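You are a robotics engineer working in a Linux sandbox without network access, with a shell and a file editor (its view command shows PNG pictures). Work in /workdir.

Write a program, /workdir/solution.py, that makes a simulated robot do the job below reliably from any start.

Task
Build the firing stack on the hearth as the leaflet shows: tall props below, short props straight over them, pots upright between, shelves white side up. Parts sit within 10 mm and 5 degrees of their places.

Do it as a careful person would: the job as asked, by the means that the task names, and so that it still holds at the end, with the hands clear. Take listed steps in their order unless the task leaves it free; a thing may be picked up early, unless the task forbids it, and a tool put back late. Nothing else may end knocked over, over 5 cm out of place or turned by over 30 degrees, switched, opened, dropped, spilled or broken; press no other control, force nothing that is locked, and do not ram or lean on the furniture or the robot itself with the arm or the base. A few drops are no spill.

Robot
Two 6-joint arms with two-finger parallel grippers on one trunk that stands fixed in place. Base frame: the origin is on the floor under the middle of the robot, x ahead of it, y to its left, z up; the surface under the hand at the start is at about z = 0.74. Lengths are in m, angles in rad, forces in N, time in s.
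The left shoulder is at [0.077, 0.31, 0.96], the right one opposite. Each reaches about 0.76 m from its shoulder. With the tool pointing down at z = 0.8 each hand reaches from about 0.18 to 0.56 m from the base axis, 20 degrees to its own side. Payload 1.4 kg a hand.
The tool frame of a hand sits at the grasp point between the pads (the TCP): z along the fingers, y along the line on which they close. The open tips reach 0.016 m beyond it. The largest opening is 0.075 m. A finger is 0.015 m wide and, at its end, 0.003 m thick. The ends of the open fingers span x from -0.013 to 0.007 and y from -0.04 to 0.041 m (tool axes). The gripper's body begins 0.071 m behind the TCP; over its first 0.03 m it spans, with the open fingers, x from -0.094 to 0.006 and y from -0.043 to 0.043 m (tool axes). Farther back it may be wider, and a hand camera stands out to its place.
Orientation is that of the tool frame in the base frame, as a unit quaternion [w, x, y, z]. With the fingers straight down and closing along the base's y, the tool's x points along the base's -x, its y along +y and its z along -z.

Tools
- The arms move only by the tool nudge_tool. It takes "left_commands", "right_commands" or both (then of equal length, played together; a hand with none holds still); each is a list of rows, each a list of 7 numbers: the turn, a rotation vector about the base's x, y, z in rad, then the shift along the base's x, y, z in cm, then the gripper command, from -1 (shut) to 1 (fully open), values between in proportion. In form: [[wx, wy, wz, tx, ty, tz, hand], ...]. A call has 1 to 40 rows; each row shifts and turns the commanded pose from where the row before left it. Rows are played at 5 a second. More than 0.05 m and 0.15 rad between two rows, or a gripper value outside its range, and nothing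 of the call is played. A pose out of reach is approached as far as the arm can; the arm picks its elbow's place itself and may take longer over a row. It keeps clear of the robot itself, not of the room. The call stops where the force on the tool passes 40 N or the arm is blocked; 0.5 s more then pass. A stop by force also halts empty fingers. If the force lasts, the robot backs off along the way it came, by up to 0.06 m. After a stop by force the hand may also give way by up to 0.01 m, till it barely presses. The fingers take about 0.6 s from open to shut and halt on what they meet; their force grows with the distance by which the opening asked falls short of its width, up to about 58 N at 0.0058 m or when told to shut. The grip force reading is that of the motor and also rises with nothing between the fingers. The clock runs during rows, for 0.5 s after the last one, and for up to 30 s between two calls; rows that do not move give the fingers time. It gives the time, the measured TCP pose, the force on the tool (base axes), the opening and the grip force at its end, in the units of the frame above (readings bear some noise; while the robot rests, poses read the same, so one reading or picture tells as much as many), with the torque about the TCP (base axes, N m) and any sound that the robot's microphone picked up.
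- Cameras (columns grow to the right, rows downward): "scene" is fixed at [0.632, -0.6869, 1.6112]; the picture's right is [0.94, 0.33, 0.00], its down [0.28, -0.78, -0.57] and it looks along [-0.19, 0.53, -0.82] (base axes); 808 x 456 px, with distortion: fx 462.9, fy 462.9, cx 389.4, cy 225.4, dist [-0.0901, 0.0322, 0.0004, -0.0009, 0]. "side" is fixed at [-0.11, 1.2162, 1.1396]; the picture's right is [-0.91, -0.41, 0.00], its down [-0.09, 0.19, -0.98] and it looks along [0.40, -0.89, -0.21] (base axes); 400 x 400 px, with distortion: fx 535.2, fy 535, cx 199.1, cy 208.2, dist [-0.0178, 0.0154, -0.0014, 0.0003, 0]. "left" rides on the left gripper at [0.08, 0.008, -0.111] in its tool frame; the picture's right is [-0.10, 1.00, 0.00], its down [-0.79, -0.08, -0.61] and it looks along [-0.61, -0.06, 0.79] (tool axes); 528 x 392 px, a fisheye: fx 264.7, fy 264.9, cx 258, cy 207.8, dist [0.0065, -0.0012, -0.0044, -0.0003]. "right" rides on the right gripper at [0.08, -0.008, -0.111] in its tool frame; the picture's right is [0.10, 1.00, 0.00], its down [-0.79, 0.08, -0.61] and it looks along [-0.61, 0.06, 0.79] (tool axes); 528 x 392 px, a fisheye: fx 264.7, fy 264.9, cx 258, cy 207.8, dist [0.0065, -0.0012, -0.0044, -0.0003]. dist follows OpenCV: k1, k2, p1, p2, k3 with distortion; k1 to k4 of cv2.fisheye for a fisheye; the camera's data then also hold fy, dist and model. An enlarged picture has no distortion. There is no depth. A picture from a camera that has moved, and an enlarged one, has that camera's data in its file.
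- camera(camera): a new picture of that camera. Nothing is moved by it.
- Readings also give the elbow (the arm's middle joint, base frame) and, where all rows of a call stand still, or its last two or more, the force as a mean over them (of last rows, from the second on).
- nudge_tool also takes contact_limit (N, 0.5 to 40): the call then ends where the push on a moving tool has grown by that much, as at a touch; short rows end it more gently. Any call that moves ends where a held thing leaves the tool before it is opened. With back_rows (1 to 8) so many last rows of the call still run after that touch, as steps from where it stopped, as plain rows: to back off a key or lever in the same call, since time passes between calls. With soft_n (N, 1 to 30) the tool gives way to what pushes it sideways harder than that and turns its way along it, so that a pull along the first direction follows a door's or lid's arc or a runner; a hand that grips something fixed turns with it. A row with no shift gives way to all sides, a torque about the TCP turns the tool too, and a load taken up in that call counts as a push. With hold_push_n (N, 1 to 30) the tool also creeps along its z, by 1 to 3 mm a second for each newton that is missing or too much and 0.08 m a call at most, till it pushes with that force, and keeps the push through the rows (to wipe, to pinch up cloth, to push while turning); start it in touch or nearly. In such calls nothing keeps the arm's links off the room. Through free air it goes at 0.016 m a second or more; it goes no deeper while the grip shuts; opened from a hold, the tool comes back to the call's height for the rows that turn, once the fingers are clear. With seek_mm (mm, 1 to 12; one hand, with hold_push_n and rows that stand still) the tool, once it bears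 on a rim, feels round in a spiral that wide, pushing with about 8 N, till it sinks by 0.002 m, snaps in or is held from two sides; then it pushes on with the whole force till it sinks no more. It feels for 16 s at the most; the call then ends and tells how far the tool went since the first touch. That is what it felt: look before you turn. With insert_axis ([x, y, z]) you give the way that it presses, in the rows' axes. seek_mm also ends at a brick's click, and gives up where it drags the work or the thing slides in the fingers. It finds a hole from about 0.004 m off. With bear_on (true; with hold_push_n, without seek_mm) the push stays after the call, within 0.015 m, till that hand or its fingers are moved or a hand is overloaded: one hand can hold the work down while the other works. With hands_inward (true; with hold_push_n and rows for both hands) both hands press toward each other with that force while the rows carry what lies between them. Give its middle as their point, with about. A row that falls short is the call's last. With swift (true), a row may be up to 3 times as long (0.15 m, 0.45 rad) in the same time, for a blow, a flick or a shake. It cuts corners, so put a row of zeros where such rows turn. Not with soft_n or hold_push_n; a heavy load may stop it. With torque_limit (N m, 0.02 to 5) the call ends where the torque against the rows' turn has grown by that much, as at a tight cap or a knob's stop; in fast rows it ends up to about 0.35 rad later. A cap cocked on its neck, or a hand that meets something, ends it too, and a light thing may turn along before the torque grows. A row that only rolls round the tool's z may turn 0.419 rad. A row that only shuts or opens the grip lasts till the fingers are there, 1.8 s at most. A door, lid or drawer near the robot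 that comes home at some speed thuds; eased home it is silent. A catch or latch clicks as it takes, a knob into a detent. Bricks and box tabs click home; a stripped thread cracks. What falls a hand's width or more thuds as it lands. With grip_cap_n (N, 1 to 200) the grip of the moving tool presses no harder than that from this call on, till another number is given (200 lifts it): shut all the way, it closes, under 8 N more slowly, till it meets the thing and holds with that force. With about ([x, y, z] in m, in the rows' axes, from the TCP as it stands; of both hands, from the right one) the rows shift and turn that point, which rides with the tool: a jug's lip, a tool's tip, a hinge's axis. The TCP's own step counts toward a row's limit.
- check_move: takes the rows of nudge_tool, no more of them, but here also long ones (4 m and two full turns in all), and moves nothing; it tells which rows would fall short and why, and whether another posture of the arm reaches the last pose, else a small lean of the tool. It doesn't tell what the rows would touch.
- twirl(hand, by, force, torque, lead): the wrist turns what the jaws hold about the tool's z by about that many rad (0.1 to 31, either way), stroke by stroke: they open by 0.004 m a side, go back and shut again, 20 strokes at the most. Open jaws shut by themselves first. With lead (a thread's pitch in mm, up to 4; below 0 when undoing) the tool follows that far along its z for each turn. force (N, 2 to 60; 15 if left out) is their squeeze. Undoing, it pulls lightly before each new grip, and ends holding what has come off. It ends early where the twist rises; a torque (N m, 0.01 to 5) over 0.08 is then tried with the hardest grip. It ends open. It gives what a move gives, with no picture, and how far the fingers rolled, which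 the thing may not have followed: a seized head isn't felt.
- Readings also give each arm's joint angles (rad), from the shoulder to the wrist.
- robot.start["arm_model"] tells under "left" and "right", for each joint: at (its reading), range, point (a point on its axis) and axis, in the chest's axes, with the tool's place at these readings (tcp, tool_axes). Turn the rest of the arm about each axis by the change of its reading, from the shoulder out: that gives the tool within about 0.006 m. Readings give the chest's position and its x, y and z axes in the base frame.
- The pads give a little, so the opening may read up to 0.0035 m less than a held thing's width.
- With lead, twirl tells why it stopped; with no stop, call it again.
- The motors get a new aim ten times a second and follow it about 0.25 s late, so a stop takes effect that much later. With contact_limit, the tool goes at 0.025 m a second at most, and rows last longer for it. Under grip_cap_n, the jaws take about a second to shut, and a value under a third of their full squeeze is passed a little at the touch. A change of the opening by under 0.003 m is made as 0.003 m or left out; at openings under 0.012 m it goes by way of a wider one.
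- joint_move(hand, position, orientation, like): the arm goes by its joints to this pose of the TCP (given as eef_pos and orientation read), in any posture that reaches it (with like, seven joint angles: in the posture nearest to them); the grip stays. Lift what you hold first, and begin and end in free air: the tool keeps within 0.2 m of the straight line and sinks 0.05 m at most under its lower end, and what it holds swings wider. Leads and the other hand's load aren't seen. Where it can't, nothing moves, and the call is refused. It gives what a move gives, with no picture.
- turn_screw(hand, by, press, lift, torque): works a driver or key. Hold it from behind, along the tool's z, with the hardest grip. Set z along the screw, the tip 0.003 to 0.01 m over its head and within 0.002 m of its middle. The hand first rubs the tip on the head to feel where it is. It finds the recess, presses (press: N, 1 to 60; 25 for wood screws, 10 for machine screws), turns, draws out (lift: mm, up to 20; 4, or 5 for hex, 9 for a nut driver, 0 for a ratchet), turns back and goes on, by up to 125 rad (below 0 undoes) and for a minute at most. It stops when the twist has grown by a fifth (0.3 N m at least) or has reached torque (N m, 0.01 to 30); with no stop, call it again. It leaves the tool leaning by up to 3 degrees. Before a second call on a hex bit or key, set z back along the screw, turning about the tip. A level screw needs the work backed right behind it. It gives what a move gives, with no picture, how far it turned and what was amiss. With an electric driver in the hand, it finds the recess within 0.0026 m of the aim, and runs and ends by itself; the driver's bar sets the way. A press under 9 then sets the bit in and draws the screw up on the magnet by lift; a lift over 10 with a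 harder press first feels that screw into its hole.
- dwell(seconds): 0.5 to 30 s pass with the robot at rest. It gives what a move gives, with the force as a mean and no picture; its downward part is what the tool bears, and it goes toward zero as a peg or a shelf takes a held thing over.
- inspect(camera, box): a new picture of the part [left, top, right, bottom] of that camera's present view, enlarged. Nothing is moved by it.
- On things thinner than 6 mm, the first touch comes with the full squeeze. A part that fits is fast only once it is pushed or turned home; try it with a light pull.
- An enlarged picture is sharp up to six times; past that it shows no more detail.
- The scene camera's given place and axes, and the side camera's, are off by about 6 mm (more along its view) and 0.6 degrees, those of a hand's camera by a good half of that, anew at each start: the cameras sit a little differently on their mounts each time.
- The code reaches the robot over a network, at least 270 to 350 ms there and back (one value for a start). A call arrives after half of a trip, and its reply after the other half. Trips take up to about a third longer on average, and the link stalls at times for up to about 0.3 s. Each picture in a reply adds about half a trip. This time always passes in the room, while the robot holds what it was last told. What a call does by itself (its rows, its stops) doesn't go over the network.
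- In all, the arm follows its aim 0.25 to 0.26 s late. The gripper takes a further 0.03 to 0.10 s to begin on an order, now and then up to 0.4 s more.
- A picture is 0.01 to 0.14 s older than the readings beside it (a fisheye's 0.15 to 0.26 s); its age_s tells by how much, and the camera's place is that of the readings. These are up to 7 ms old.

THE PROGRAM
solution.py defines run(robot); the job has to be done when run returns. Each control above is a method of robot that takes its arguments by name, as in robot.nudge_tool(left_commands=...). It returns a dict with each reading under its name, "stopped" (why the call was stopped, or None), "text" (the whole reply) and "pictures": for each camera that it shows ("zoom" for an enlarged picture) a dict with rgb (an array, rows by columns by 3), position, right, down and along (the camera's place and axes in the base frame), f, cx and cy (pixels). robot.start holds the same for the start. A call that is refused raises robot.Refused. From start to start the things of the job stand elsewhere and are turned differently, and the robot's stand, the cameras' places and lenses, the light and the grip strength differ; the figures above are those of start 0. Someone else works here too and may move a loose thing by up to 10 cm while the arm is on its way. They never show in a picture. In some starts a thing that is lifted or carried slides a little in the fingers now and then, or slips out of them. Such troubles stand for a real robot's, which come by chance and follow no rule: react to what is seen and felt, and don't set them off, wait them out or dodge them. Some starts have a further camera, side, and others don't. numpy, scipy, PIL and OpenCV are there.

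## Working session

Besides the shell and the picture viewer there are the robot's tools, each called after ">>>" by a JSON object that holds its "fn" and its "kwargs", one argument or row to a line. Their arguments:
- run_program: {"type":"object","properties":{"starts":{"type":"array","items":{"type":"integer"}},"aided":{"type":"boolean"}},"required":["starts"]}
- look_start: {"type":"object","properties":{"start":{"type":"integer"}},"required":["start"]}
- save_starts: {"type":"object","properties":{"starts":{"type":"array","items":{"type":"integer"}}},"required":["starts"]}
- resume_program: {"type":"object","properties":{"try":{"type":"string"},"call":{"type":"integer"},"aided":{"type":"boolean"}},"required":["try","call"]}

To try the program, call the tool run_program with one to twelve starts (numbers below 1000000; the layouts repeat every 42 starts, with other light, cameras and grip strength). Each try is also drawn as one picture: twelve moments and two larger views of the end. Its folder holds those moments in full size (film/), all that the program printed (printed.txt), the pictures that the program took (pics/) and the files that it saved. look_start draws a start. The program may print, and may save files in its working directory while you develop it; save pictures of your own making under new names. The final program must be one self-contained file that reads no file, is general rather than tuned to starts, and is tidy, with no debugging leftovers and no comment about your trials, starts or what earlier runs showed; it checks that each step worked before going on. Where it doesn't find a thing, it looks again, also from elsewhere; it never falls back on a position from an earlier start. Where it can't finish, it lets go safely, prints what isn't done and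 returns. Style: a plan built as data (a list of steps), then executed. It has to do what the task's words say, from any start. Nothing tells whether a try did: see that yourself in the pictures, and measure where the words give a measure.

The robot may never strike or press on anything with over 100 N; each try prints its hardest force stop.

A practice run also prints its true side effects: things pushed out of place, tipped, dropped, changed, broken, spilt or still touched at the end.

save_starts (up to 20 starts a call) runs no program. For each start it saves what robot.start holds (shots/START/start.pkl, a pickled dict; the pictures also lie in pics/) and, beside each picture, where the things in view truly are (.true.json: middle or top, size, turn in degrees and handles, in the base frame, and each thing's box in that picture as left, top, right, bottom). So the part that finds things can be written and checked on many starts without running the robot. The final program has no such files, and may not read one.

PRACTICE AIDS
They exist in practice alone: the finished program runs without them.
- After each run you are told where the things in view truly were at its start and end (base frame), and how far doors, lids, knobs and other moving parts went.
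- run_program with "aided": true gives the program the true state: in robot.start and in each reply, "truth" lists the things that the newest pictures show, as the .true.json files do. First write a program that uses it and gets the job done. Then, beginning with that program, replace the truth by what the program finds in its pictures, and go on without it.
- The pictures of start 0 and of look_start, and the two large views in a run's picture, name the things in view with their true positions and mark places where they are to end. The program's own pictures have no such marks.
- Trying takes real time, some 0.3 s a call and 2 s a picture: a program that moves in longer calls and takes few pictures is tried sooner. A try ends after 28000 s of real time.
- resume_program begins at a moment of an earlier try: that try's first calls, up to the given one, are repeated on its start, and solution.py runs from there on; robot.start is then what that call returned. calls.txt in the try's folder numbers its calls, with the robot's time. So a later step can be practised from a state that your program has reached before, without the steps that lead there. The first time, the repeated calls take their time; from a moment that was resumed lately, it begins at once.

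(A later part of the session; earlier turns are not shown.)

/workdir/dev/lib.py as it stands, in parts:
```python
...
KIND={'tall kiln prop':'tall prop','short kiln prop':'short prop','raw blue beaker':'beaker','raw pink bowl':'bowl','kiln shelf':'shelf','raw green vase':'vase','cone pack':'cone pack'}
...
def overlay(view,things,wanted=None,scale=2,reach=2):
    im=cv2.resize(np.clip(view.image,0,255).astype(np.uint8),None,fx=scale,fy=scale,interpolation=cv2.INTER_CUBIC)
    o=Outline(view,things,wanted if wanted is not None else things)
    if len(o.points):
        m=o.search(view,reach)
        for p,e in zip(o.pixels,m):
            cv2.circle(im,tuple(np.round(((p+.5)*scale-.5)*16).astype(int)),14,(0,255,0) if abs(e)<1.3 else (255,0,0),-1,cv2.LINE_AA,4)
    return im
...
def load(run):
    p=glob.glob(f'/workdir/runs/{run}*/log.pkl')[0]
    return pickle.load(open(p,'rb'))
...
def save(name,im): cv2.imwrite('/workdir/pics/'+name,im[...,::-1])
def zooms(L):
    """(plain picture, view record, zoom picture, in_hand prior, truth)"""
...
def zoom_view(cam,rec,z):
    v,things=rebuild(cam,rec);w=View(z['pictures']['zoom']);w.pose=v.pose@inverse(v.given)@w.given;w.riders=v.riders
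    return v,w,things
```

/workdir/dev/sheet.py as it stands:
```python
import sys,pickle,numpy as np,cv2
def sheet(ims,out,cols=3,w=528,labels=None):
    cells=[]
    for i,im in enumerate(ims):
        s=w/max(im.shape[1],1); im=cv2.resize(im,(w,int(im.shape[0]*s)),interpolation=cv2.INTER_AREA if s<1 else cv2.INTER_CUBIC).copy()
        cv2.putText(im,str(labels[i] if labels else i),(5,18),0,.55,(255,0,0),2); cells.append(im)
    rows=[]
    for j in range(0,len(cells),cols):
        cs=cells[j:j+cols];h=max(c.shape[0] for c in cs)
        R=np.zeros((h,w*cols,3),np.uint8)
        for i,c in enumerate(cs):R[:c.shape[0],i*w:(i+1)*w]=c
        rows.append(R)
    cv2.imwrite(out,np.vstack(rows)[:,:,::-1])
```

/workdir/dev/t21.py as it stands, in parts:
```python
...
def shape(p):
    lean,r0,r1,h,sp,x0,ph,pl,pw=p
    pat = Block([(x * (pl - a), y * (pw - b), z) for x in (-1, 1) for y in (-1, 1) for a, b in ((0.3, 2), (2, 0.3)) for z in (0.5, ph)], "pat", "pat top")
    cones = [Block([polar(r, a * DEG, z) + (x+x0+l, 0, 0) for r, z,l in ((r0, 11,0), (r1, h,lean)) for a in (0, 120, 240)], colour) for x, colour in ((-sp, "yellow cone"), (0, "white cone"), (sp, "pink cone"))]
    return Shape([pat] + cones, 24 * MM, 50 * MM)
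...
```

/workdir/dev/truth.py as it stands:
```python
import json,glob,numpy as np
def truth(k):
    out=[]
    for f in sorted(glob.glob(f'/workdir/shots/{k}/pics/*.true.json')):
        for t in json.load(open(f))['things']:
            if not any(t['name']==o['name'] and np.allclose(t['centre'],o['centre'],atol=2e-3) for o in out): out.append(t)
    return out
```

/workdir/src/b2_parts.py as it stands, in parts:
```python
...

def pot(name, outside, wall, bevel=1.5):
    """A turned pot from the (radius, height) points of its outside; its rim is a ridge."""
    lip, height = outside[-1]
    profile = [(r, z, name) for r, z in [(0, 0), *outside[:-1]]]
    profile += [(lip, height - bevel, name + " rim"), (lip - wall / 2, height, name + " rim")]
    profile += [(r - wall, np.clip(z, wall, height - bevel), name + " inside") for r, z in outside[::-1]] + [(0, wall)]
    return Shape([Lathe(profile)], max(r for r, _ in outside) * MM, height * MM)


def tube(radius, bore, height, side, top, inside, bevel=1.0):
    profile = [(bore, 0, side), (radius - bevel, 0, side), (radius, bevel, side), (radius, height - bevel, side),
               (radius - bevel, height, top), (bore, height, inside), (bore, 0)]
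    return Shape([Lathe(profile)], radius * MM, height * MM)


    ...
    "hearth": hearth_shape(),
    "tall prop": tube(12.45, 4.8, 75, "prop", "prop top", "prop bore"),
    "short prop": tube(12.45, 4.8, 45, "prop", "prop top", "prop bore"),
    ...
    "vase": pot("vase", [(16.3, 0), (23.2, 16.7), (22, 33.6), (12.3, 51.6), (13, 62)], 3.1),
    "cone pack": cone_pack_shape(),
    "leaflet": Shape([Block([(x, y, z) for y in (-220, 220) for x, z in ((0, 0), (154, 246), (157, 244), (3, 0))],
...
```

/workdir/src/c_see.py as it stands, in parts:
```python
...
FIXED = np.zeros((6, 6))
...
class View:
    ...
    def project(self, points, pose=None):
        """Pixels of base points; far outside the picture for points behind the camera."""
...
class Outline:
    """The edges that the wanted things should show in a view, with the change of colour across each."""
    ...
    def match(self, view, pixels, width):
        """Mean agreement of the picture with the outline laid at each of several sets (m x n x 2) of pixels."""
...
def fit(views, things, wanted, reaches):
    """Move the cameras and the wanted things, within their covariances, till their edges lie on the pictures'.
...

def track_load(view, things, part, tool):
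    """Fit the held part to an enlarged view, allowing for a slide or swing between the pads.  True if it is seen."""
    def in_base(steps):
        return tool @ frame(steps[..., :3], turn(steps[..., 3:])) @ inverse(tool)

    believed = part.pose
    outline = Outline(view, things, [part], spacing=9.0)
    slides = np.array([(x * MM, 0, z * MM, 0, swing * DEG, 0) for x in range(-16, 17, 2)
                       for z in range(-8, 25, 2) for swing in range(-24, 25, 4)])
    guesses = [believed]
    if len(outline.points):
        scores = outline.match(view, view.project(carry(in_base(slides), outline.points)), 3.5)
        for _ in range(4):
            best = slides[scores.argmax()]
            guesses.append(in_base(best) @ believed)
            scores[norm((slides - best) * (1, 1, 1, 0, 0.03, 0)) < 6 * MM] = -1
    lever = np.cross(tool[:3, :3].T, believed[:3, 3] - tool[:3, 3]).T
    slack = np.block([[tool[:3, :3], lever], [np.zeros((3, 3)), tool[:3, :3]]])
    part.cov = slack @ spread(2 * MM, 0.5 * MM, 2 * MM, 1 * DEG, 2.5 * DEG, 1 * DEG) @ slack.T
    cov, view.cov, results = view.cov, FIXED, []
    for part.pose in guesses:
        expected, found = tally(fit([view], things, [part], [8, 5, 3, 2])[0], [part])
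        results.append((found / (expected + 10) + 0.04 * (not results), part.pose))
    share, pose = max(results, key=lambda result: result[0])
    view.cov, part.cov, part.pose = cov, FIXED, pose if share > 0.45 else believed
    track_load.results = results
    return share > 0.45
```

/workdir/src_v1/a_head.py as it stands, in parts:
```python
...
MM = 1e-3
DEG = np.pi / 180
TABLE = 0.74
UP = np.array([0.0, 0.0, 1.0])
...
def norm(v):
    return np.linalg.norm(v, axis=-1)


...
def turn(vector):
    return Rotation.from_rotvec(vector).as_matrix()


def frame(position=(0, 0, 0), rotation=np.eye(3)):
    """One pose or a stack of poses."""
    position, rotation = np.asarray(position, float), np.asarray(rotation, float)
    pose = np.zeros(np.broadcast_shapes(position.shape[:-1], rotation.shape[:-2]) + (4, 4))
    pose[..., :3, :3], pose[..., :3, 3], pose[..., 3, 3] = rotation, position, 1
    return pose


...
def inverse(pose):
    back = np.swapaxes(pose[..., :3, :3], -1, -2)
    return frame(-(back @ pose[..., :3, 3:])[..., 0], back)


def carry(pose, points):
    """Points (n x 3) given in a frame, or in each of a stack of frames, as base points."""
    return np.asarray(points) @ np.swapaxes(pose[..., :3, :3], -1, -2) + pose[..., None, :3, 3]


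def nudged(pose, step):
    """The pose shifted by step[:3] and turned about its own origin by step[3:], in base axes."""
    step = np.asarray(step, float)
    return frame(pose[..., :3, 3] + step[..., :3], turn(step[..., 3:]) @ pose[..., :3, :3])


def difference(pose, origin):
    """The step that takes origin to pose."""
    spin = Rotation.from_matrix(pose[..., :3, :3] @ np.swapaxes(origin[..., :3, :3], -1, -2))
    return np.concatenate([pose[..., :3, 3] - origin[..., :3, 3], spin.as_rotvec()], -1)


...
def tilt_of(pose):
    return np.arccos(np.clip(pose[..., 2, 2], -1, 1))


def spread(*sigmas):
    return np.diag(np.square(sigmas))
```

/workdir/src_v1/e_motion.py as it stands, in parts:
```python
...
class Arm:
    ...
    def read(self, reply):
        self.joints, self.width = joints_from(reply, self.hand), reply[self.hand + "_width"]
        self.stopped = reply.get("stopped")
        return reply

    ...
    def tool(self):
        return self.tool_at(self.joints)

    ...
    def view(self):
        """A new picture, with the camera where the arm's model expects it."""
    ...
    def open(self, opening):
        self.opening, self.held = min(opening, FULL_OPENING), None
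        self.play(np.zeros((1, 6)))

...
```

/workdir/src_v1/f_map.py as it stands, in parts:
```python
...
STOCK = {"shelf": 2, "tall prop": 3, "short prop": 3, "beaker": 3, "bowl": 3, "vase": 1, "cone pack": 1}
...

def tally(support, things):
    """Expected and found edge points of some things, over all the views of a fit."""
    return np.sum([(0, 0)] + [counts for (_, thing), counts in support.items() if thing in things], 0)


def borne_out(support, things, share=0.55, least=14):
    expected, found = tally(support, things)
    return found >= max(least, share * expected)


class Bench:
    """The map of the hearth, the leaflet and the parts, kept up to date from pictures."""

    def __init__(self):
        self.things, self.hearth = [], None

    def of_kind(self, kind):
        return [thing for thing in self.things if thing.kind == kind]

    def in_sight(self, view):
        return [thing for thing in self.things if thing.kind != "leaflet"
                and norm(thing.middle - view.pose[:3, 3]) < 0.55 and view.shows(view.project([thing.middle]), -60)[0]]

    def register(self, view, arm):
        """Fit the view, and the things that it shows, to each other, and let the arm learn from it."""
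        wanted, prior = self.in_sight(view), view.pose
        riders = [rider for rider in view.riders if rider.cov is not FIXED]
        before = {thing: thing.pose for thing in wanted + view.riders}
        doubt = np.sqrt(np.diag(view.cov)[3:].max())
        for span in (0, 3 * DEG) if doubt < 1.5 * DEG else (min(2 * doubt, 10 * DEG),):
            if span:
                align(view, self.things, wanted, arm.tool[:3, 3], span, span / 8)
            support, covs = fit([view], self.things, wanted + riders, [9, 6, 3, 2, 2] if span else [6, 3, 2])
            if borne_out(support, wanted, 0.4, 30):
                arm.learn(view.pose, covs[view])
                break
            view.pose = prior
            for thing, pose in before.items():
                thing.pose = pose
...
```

```bash
cd /workdir; python3 - <<'E'
import re
p='src/b2_parts.py';s=open(p).read()
a=s.index('    "tall prop": tube');b=s.index('    "cone pack": cone_pack_shape')
s=s[:a]+'''    "tall prop": tube(12.45, 5, 75, 1, "prop", "prop top", "prop bore"),
    "short prop": tube(12.45, 5, 45, 1, "prop", "prop top", "prop bore"),
    "shelf": tube(81.5, 26.6, 10, 0.6, "shelf edge", "shelf", "shelf edge"),
    "beaker": pot("beaker", [(17.1, 0), (19.8, 5.6), (22.3, 60)], 3.2, 0.5),
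    "bowl": pot("bowl", [(14.3, 0), (22.5, 12.4), (23.9, 32)], 3, 1.1),
    "vase": pot("vase", [(15.8, 0), (22.6, 17.1), (22.8, 32.6), (12, 52.2), (12.8, 62)], 3, 1.1),
'''+s[b:]
s=s.replace('def pot(name, outside, wall, bevel=1.5):','def pot(name, outside, wall, bevel):').replace('def tube(radius, bore, height, side, top, inside, bevel=1.0):','def tube(radius, bore, height, bevel, side, top, inside):')
open(p,'w').write(s)
E
cd dev; time python3 t24.py 013_start0 013_start4 2>&1 | cut -c1-220
```

```text
013_start0 2 tall prop True prior [1.9 0.8 0.6] fit [0.2 0.1 0.5] tilt 0.6/1 [np.float64(0.9), np.float64(0.65), np.float64(0.73), np.float64(0.53), np.float64(0.65)] True [ 2.3  0.1 -2.8 -0.4 10.   0.4] 0.3s
013_start0 10 beaker True prior [-0.5  0.3 -0.9] fit [-0.7  0.7  1.4] tilt 0.2/0 [np.float64(0.88), np.float64(0.62), np.float64(0.58), np.float64(0.63), np.float64(0.3)] True [ 0.6  0.1 -3.1  0.1 -1.3 -0.1] 0.4s
013_start0 33 bowl True prior [-0. -1.  0.] fit [ 0.7 -0.6  1.7] tilt 0.4/0 [np.float64(0.56), np.float64(0.59), np.float64(0.7), np.float64(0.54), np.float64(0.31)] True [ 2.3  0.  -4.7  0.1 -1.1  0.1] 0.3s
013_start0 38 bowl True prior [0.6 0.8 0.5] fit [0.7 1.2 1.7] tilt 0.9/1 [np.float64(0.72), np.float64(0.68), np.float64(0.54), np.float64(0.68), np.float64(0.68)] False [ 8.6 -0.2 -7.   0.2  9.8 -0. ] 0.4s
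013_start4 0 tall prop True prior [-0.2 -0.2 -0.4] fit [0.2 0.1 0.1] tilt 3.3/0 [np.float64(0.89), np.float64(0.89), np.float64(0.81), np.float64(0.79), np.float64(0.76)] True [ 0.3 -0.   0.3 -0.   2.7 -0.1] 0.2s
013_start4 1 tall prop True prior [ 0.8 -0.7  1.2] fit [ 1.2 -0.8  0.3] tilt 4.0/1 [np.float64(0.8), np.float64(0.73), np.float64(0.87), np.float64(0.85), np.float64(0.8)] True [ 0.7  0.1  0.  -0.2  5.4  0.2] 0.3s
013_start4 3 tall prop True prior [-0.8  0.2 -0.8] fit [-2.1  0.6  0.1] tilt 2.6/0 [np.float64(0.81), np.float64(0.44), np.float64(0.55), np.float64(0.46), np.float64(0.36)] True [ 4.8 -0.4 -9.  -0.1  7.1  0.1] 0.2s
013_start4 9 beaker True prior [-1.6  2.2  0. ] fit [-0.9  2.8  0.7] tilt 1.0/1 [np.float64(0.83), np.float64(0.72), np.float64(0.81), np.float64(0.72), np.float64(0.54)] True [-0.2 -0.  -0.1  0.1 -1.2  0. ] 0.3s
013_start4 11 beaker True prior [-2.9 -0.5 -0. ] fit [ 2.2 -0.4  1.1] tilt 1.7/2 [np.float64(0.8), np.float64(0.7), np.float64(0.81), np.float64(0.73), np.float64(0.73)] True [ 4.3 -0.2 -4.7  0.4  2.8 -0.8] 0.4s
013_start4 22 short prop True prior [ 0.1 -0.7  0.6] fit [-0.7 -0.3  0.8] tilt 3.2/0 [np.float64(0.81), np.float64(0.6), np.float64(0.61), np.float64(0.78), np.float64(0.6)] True [-0.   0.   0.  -0.2  0.  -0.1] 0.2s
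013_start4 23 short prop True prior [ 0.2 -0.8  0.5] fit [-0.6 -0.5  0.7] tilt 3.3/0 [np.float64(0.8), np.float64(0.63), np.float64(0.77), np.float64(0.59), np.float64(0.64)] True [ 0.  -0.  -0.   0.3 -0.   0.3] 0.2s
013_start4 26 short prop True prior [-0.2  0.6  0.3] fit [0.1 0.4 0.5] tilt 0.5/0 [np.float64(0.86), np.float64(0.35), np.float64(0.49), np.float64(0.35), np.float64(0.83)] True [ 0.5  0.3  8.5 -0.7 14.   0.3] 0.3s
013_start4 31 bowl True prior [-2.1  1.  -0.3] fit [-1.1  0.7  1.3] tilt 2.0/1 [np.float64(0.66), np.float64(0.43), np.float64(0.55), np.float64(0.33), np.float64(0.36)] True [ 13.4   0.5 -11.8  -0.6  36.    0.6] 0.3s
013_start4 32 bowl True prior [-1.3  0.7 -0.3] fit [-2.2  1.9  3.1] tilt 1.7/0 [np.float64(0.48), np.float64(0.45), np.float64(0.4), np.float64(0.53), np.float64(0.34)] True [ 13.6  -0.3 -10.3  -0.3  36.6   0.1] 0.4s
013_start4 37 bowl True prior [0.3 2.5 1.4] fit [0.1 2.  2.4] tilt 1.7/2 [np.float64(0.63), np.float64(0.57), np.float64(0.59), np.float64(0.44), np.float64(0.36)] True [ 1.5 -0.1 -3.6 -0.  -1.6  0.1] 0.3s
013_start4 45 cone pack True prior [ 0.6 -0.4 -0.3] fit [ 1.  -1.8 -1.8] tilt 13.8/0 [np.float64(0.72), np.float64(0.73), np.float64(0.86), np.float64(0.75), np.float64(0.88)] True [-0.   0.  -0.  -0.  -0.1 -0. ] 0.4s
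013_start4 46 cone pack True prior [1.2 0.6 2.3] fit [ 3.9  0.1 -3.3] tilt 12.3/4 [np.float64(0.75), np.float64(0.68), np.float64(0.73), np.float64(0.79), np.float64(0.67)] True [ 1.9  0.1 -2.6  0.2  0.8  0.1] 0.3s
013_start4 47 cone pack True prior [1.1 0.7 1.5] fit [ 2.9  0.3 -4.1] tilt 12.8/4 [np.float64(0.74), np.float64(0.72), np.float64(0.69), np.float64(0.72), np.float64(0.78)] True [ 0.4  0.1 -0.9 -0.1 -0.3 -0.1] 0.3s
013_start4 49 vase True prior [-0.7 -0.9  0.1] fit [-0.2 -0.2  0.3] tilt 4.6/1 [np.float64(0.76), np.float64(0.74), np.float64(0.73), np.float64(0.74), np.float64(0.65)] True [ 0.1 -0.1  0.2  0.2  1.1 -0.2] 0.4s
013_start4 50 vase True prior [-0.5 -0.3 -0.7] fit [ 0.1  0.4 -0.4] tilt 3.2/0 [np.float64(0.78), np.float64(0.75), np.float64(0.63), np.float64(0.72), np.float64(0.46)] True [ 0.  -0.   0.2  0.1  0.7 -0.1] 0.3s
shelf 12 prior [-0.5 -0.1 -0.4] [0.7 0.7 0.3] fit [-0.4 -0.   0.2] [0.3 0.4 0.4] tilt 0.2 share 0.98 0.93
tall prop 18 prior [0.3 0.2 0. ] [0.9 0.7 0.6] fit [-0.1 -0.2  0.2] [0.8 0.4 0.3] tilt 1.4 share 0.89 0.81
short prop 18 prior [ 0.5  0.3 -0.3] [0.7 0.7 0.6] fit [0.1 0.2 0.3] [0.4 0.4 0.4] tilt 1.1 share 0.89 0.80
beaker 18 prior [-0.5 -0.1 -0.1] [0.9 0.7 0.4] fit [-0.6  0.1  1.5] [0.7 0.9 0.4] tilt 0.5 share 0.90 0.81
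bowl 18 prior [-0.4  0.5  0.4] [0.9 1.  0.5] fit [-0.6  0.7  1.8] [0.9 1.  0.5] tilt 0.6 share 0.70 0.53
vase 6 prior [-0.2 -0.8 -0.2] [0.5 0.7 0.3] fit [-0.1 -0.4  0.6] [0.3 0.8 0.7] tilt 2.0 share 0.71 0.64
cone pack 9 prior [0.3 0.5 1.4] [0.6 0.9 1.3] fit [ 1.1  0.2 -0.6] [1.3 0.8 1.9] tilt 6.2 share 0.85 0.78
real	1m8.316s
user	1m5.538s
sys	0m2.347s
```

```bash
cd /workdir/dev; cat > t26.py <<'E'
from lib import *
s,L=load(sys.argv[1]);Z=zooms(L);ims=[]
for i in map(int,sys.argv[2:]):
    cam,rec,z,ih=Z[i];v,w,things=zoom_view(cam,rec,z);tool=w.riders[0].pose;part=w.riders[1];part.pose=tool@ih
    ims.append(overlay(w,things,[part],scale=1,reach=4))
save('ov.png',np.hstack(ims))
E
python3 t26.py 013_start4 45 46; python3 - <<'E'
import cv2;a=cv2.imread('/workdir/pics/ov.png');print(a.shape)
E
```

```text
(528, 1056, 3)
```

View /workdir/pics/ov.png

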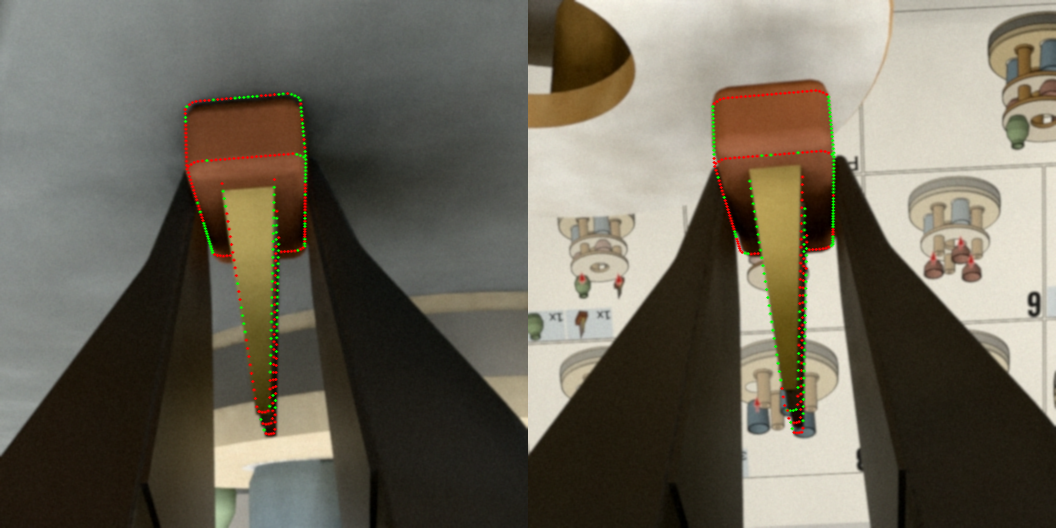

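```bash
cd /workdir; python3 - <<'E'
p='src/c_see.py';s=open(p).read()
a=s.index('def track_load')
s=s[:a]+'''def tally(support, things):
    """Expected and found edge points of some things, over all the views of a fit."""
    return np.sum([(0, 0)] + [counts for (_, thing), counts in support.items() if thing in things], 0)


def borne_out(support, things, share=0.55, least=14):
    expected, found = tally(support, things)
    return found >= max(least, share * expected)


SLIDES = np.array([(x * MM, 0, z * MM, 0, swing * DEG, 0) for x in range(-20, 21, 2)
                   for z in range(-8, 27, 2) for swing in range(-28, 29, 4)])


def track_load(view, things, part, tool):
    """Fit the held part to an enlarged view, allowing for a slide or a swing between the pads."""
    def oddness(poses):
        step = difference(poses @ frame(part.shape.height / 2 * UP), believed @ frame(part.shape.height / 2 * UP))
        drop = np.maximum(-step[..., 2:3], 0)
        return 12 * norm(step[..., :3] + drop * UP) + 3 * drop[..., 0] + 0.7 * norm(step[..., 3:])

    believed, guesses = part.pose, [part.pose]
    outline = Outline(view, things, [part], spacing=9.0)
    if len(outline.points):
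        moves = tool @ nudged(np.eye(4), SLIDES) @ inverse(tool)
        scores = outline.match(view, view.project(carry(moves, outline.points)), 3.5) - 0.4 * oddness(moves @ believed)
        for _ in range(5):
            guesses.append(moves[scores.argmax()] @ believed)
            scores[norm((SLIDES - SLIDES[scores.argmax()]) * (1, 1, 1, 0, 0.03, 0)) < 4 * MM] = -1
    lever = np.cross(tool[:3, :3].T, believed[:3, 3] - tool[:3, 3]).T
    slack = np.block([[tool[:3, :3], lever], [np.zeros((3, 3)), tool[:3, :3]]])
    part.cov = slack @ spread(0.7 * MM, 0.4 * MM, 0.7 * MM, 0.4 * DEG, 0.6 * DEG, 0.4 * DEG) @ slack.T
    results = [(0.35, believed)]
    for part.pose in guesses:
        expected, found = tally(fit([view], things, [part], [6, 4, 3, 2])[0], [part])
        results.append((found / (expected + 10) - oddness(part.pose) + 0.04 * (len(results) == 1), part.pose))
    part.cov, part.pose = FIXED, max(results, key=lambda result: result[0])[1]
'''
open(p,'w').write(s)
p='src/f_map.py';s=open(p).read()
a=s.index('def tally');b=s.index('class Bench')
s=s[:a]+s[b:]
open(p,'w').write(s)
E
cd dev; cat > t24.py <<'E'
from lib import *
np.set_printoptions(precision=1)
U=np.r_[[1e3]*3,[1/DEG]*3]
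rng=np.random.default_rng(0)
def shrink(pic,f=450):
    k=min(1,f/pic['f']);p=dict(pic);p['rgb']=cv2.resize(np.asarray(pic['rgb']),None,fx=k,fy=k,interpolation=cv2.INTER_AREA);k=p['rgb'].shape[0]/pic['rgb'].shape[0]
    p['f']=pic['f']*k;p['fy']=p['f'];p['cx']=(pic['cx']+.5)*k-.5;p['cy']=(pic['cy']+.5)*k-.5;return p
R=[]
for run in sys.argv[2:]:
    s,L=load(run);Z=zooms(L);T0=truth(int(run.split('start')[1]))
    H=np.load('hearths.npy')[int(run.split('start')[1])]
    for i,(cam,rec,z,ih) in enumerate(Z):
        z={'pictures':{'zoom':shrink(z['pictures']['zoom'],float(sys.argv[1]))}}
        v,w,things=zoom_view(cam,rec,z);tool=w.riders[0].pose;part=w.riders[1];part.pose=p0=tool@ih
        G=np.array([H[1],H[2],TABLE])-things[0].position
        c=[o for o in cam['truth'] if KIND.get(o['name'])==part.kind];o=min(c,key=lambda o:norm(o['centre']-part.middle-G))
        e0=(part.middle+G-o['centre'])*1e3;t=time.time()
        track_load(w,things,part,tool);p1=part.pose;e1=(part.middle+G-o['centre'])*1e3;t=time.time()-t;tl=tilt_of(p1)/DEG-o['tilt']
        g=tool[:3,2]@np.eye(3);g=tool[:3,:3].T@UP;g[1]=0
        sl=np.r_[g*rng.uniform(3,14)*MM,0,rng.normal(0,4)*DEG,0];part.pose=tool@frame(sl[:3],turn(sl[3:]))@inverse(tool)@p0
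        track_load(w,things,part,tool);e2=(part.middle+G-o['centre'])*1e3;tl2=tilt_of(part.pose)/DEG-o['tilt']
        R.append((part.kind,e0,e1,tl,e2,tl2))
        if norm(e1[:2])>2.5 or abs(e1[2])>2.5 or abs(tl)>2.5 or norm(e2)>4.5 or abs(tl2)>6: print(run,i,part.kind,'prior',e0,'fit',e1,'tilt %.1f'%tl,'slid',sl*U,e2,'%.1f'%tl2)
    del s,L,Z
for k in STOCK:
    r=[x for x in R if x[0]==k]
    if r: print(k,len(r),'prior',np.sqrt(np.mean([x[1]**2 for x in r],0)),'fit',np.mean([x[2] for x in r],0),np.std([x[2] for x in r],0),'tilt %.1f'%np.sqrt(np.mean([x[3]**2 for x in r])),'slid',np.sqrt(np.mean([x[4]**2 for x in r],0)),'tilt %.1f'%np.sqrt(np.mean([x[5]**2 for x in r])))
E
(python3 t24.py 450 013_start0 013_start4 013_start7 > /tmp/a.txt 2>&1 & python3 t24.py 700 013_start0 013_start4 013_start7 > /tmp/b.txt 2>&1; wait); cut -c1-200 /tmp/a.txt; echo; cut -c1-200 /tmp/b.txt
```

```text
013_start0 45 vase prior [ 0.4 -0.2  0. ] fit [0.3 0.3 1.5] tilt 0.0 slid [ -4.5   0.  -12.4   0.    6.8   0. ] [ 4.2 -2.2 -1.8] 6.2
013_start4 0 tall prop prior [-0.2 -0.2 -0.4] fit [ 1.8  0.4 -0.5] tilt 5.4 slid [-2.7  0.  -3.7  0.   4.1  0. ] [ 0.6  0.1 -0.1] 3.8
013_start4 9 beaker prior [-1.6  2.2  0. ] fit [-0.8  2.8  0.7] tilt -0.2 slid [-9.   0.  -7.   0.   0.8  0. ] [-1.4  2.7  1.2] -0.3
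013_start4 11 beaker prior [-2.9 -0.5 -0. ] fit [-0.6  0.  -5.7] tilt -0.7 slid [-9.8  0.  -7.3  0.   2.9  0. ] [-4.7 -0.6  0.6] -0.1
013_start4 46 cone pack prior [1.2 0.6 2.3] fit [1.  0.6 1.4] tilt -3.6 slid [-4.6  0.  -8.   0.  -1.9  0. ] [0.6 0.6 0.8] -2.3
013_start4 47 cone pack prior [1.1 0.7 1.5] fit [0.8 0.7 0.4] tilt -3.7 slid [-2.6  0.  -4.5  0.   1.4  0. ] [-0.5  0.7  0.1] -2.7
013_start7 0 tall prop prior [ 0.   0.4 -0.2] fit [-0.9  0.  -0.3] tilt 0.4 slid [ -8.1   0.  -11.1   0.   -5.1   0. ] [ 1.5  2.1 -0.4] 10.4
013_start7 5 tall prop prior [-0.5  0.4  0.3] fit [-0.   0.2  0.1] tilt 1.1 slid [-5.   0.  -6.9  0.  11.2  0. ] [-2.   1.6  1.1] 11.2
013_start7 9 beaker prior [ 1.8  2.5 -0. ] fit [1.7 2.8 1.2] tilt 0.1 slid [-8.4  0.  -9.4  0.  -3.1  0. ] [1.5 2.9 1.5] 0.5
013_start7 14 beaker prior [-1.9 -0.8  9.4] fit [-1.  -0.3  1.8] tilt 0.1 slid [-4.3  0.  -7.3  0.  -2.6  0. ] [-3.2 -1.1  3.8] 1.5
shelf 18 prior [1.  0.7 0.5] fit [-0.4 -0.1  0.2] [0.4 0.5 0.4] tilt 0.2 slid [0.6 0.5 0.6] tilt 0.3
tall prop 27 prior [0.9 0.7 0.6] fit [-0.1  0.1  0.1] [0.8 0.5 0.4] tilt 1.1 slid [1.2 0.7 0.8] tilt 3.3
short prop 18 prior [0.8 0.7 0.6] fit [0.1 0.3 0.3] [0.3 0.4 0.5] tilt 0.3 slid [0.4 0.4 0.5] tilt 1.8
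beaker 27 prior [1.1 0.8 2.6] fit [-0.6  0.2  1. ] [0.6 1.  1.4] tilt 0.5 slid [1.4 1.  1.5] tilt 0.6
bowl 18 prior [1.  1.1 0.6] fit [-0.   0.7  1.5] [0.8 0.8 0.4] tilt 0.4 slid [1.5 1.4 1.7] tilt 0.9
vase 6 prior [0.5 1.  0.4] fit [-0.3 -0.5  0.5] [0.3 0.8 0.8] tilt 0.3 slid [1.8 1.4 1.2] tilt 3.3
cone pack 9 prior [0.7 1.  1.9] fit [0.5 0.5 0.9] [0.4 0.7 0.4] tilt 1.9 slid [0.6 0.8 0.9] tilt 2.1

013_start4 0 tall prop prior [-0.2 -0.2 -0.4] fit [-0.3 -0.1 -0.4] tilt 0.5 slid [-2.7  0.  -3.7  0.   4.1  0. ] [ 2.8  0.6 -0.8] 7.9
013_start4 2 tall prop prior [ 0.2 -0.6  1.3] fit [ 0.1 -0.3  0.1] tilt 0.1 slid [-4.9  0.  -6.7  0.  -5.6  0. ] [ 2.1 -1.5  0. ] 6.3
013_start4 9 beaker prior [-1.6  2.2  0. ] fit [-1.3  2.8  0.9] tilt -0.4 slid [-9.   0.  -7.   0.   0.8  0. ] [-1.4  2.7  1.1] 0.2
013_start4 32 bowl prior [-1.3  0.7 -0.3] fit [-0.4  0.5  1.5] tilt 0.1 slid [-3.7  0.  -6.2  0.  -4.7  0. ] [-3.6  1.7  3.5] 1.6
013_start4 46 cone pack prior [1.2 0.6 2.3] fit [0.9 0.6 1.4] tilt -3.7 slid [-4.6  0.  -8.   0.  -1.9  0. ] [0.4 0.6 0.9] -2.1
013_start4 47 cone pack prior [1.1 0.7 1.5] fit [0.7 0.7 0.5] tilt -3.7 slid [-2.6  0.  -4.5  0.   1.4  0. ] [-0.5  0.8  0.1] -3.0
013_start4 48 vase prior [-0.6 -2.3 -0. ] fit [-0.2 -2.   0. ] tilt 0.3 slid [-4.4  0.  -7.6  0.  -7.8  0. ] [-2.7 -1.7  0.4] 7.3
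013_start7 5 tall prop prior [-0.5  0.4  0.3] fit [-0.4  0.5  0.2] tilt 1.8 slid [-5.   0.  -6.9  0.  11.2  0. ] [ 3.5 -2.8  0.2] 11.6
013_start7 9 beaker prior [ 1.8  2.5 -0. ] fit [1.2 3.1 1.5] tilt 0.7 slid [-8.4  0.  -9.4  0.  -3.1  0. ] [1.7 2.8 1.3] 0.9
shelf 18 prior [1.  0.7 0.5] fit [-0.4 -0.1  0.2] [0.4 0.5 0.4] tilt 0.2 slid [0.6 0.5 0.6] tilt 0.3
tall prop 27 prior [0.9 0.7 0.6] fit [-0.3  0.1  0.1] [0.7 0.5 0.4] tilt 0.7 slid [1.4 0.9 0.6] tilt 3.4
short prop 18 prior [0.8 0.7 0.6] fit [0.1 0.2 0.3] [0.3 0.4 0.4] tilt 0.3 slid [0.4 0.5 0.5] tilt 0.4
beaker 27 prior [1.1 0.8 2.6] fit [-0.8  0.2  1.4] [0.6 1.  0.5] tilt 0.5 slid [1.1 1.  1.4] tilt 0.6
bowl 18 prior [1.  1.1 0.6] fit [-0.3  0.6  1.6] [0.7 0.7 0.4] tilt 0.4 slid [1.5 1.3 1.9] tilt 0.8
vase 6 prior [0.5 1.  0.4] fit [-0.1 -0.6  0.3] [0.7 0.7 0.7] tilt 0.4 slid [1.3 0.8 0.5] tilt 3.5
cone pack 9 prior [0.7 1.  1.9] fit [0.5 0.6 0.9] [0.4 0.5 0.3] tilt 1.9 slid [0.5 0.6 1. ] tilt 2.2
```

```bash
cd /workdir; python3 - <<'E'
import re,glob,collections
for f in sorted(glob.glob('runs/01[23]*/printed.txt')):
    cur='';out=[]
    for l in open(f):
        if l.startswith('TAKE'): cur=l.split(' at ')[0][5:].split(' pitch')[0]
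        if l.startswith('   look'):
            for k,e,n in re.findall(r"\('([a-z ]+)', \((\d+), (\d+)\)\)",l):
                if int(e)>30 and int(n)<0.25*int(e): out.append(f"{l.split()[0][4:]}:{k}({n}/{e})")
    print(f.split('/')[1],*out)
E
grep -h "left the tool" -A2 runs/*/printed.txt | cut -c1-250 | head -20
```

```text
012_start1 29:beaker(2/140) 102:short prop(7/32)
012_start2 92:bowl(10/42) 93:bowl(12/56)
012_start5 74:bowl(22/162) 75:bowl(20/141)
013_start0 41:beaker(0/132) 51:beaker(9/48) 53:beaker(9/50) 57:beaker(10/61) 58:beaker(11/63) 81:beaker(6/37) 83:beaker(7/36)
013_start3 61:short prop(12/59)
013_start4 92:bowl(6/36) 93:bowl(6/39)
013_start6 75:beaker(6/39) 82:beaker(6/32)
013_start7 39:beaker(38/164) 52:shelf(31/256) 53:tall prop(9/61) 53:beaker(13/59) 57:tall prop(3/34) 58:beaker(8/35) 58:shelf(24/184)
013_start8 25:tall prop(19/78)
   #62 t144 l n12 cmd [ 85.1  -9.  100.9] did [-3.2  0.8 94.6] at [304.4  54.4 897.3] F [ 2.  -1.5  0.7] w0.0 g44.1 stopped in row 6 (left hand): the held thing left the tool; the commanded pose is now the measured one
the left arm was stopped: stopped in row 6 (left hand): the held thing left the tool; the commanded pose is now the measured one
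                                                                                                                                                                                                                                                          
END calls 62 pics 18 placed 1 cpu 26
--
   #384 t690 l n30 cmd [ 146.8 -342.4  212.2] did [ 122.5 -102.4  166.6] at [416.9 236.5 926.8] F [1.1 0.3 0. ] w0.0 g0.0 stopped in row 17 (left hand): the held thing left the tool; the commanded pose is now the measured one
the cone pack slipped out of the left hand
   #385 t692 l n2 cmd [0. 0. 0.] did [ 0.   0.3 -0.7] at [416.9 236.7 926.2] F [0.2 0.2 0.4] w74.9 g0.0 
--
   #428 t774 r n33 cmd [-102.   380.9  209.9] did [-0.6  5.  98.5] at [ 543.  -481.7  860. ] F [-4.3  2.9 -0.5] w14.0 g0.1 stopped in row 8 (right hand): the held thing left the tool; the commanded pose is now the measured one
the vase slipped out of the right hand
   #429 t776 r n2 cmd [0. 0. 0.] did [ 0.1 -0.5  1.7] at [ 543.1 -482.2  861.7] F [-0.6  1.3 -0.4] w74.9 g0.0 
```

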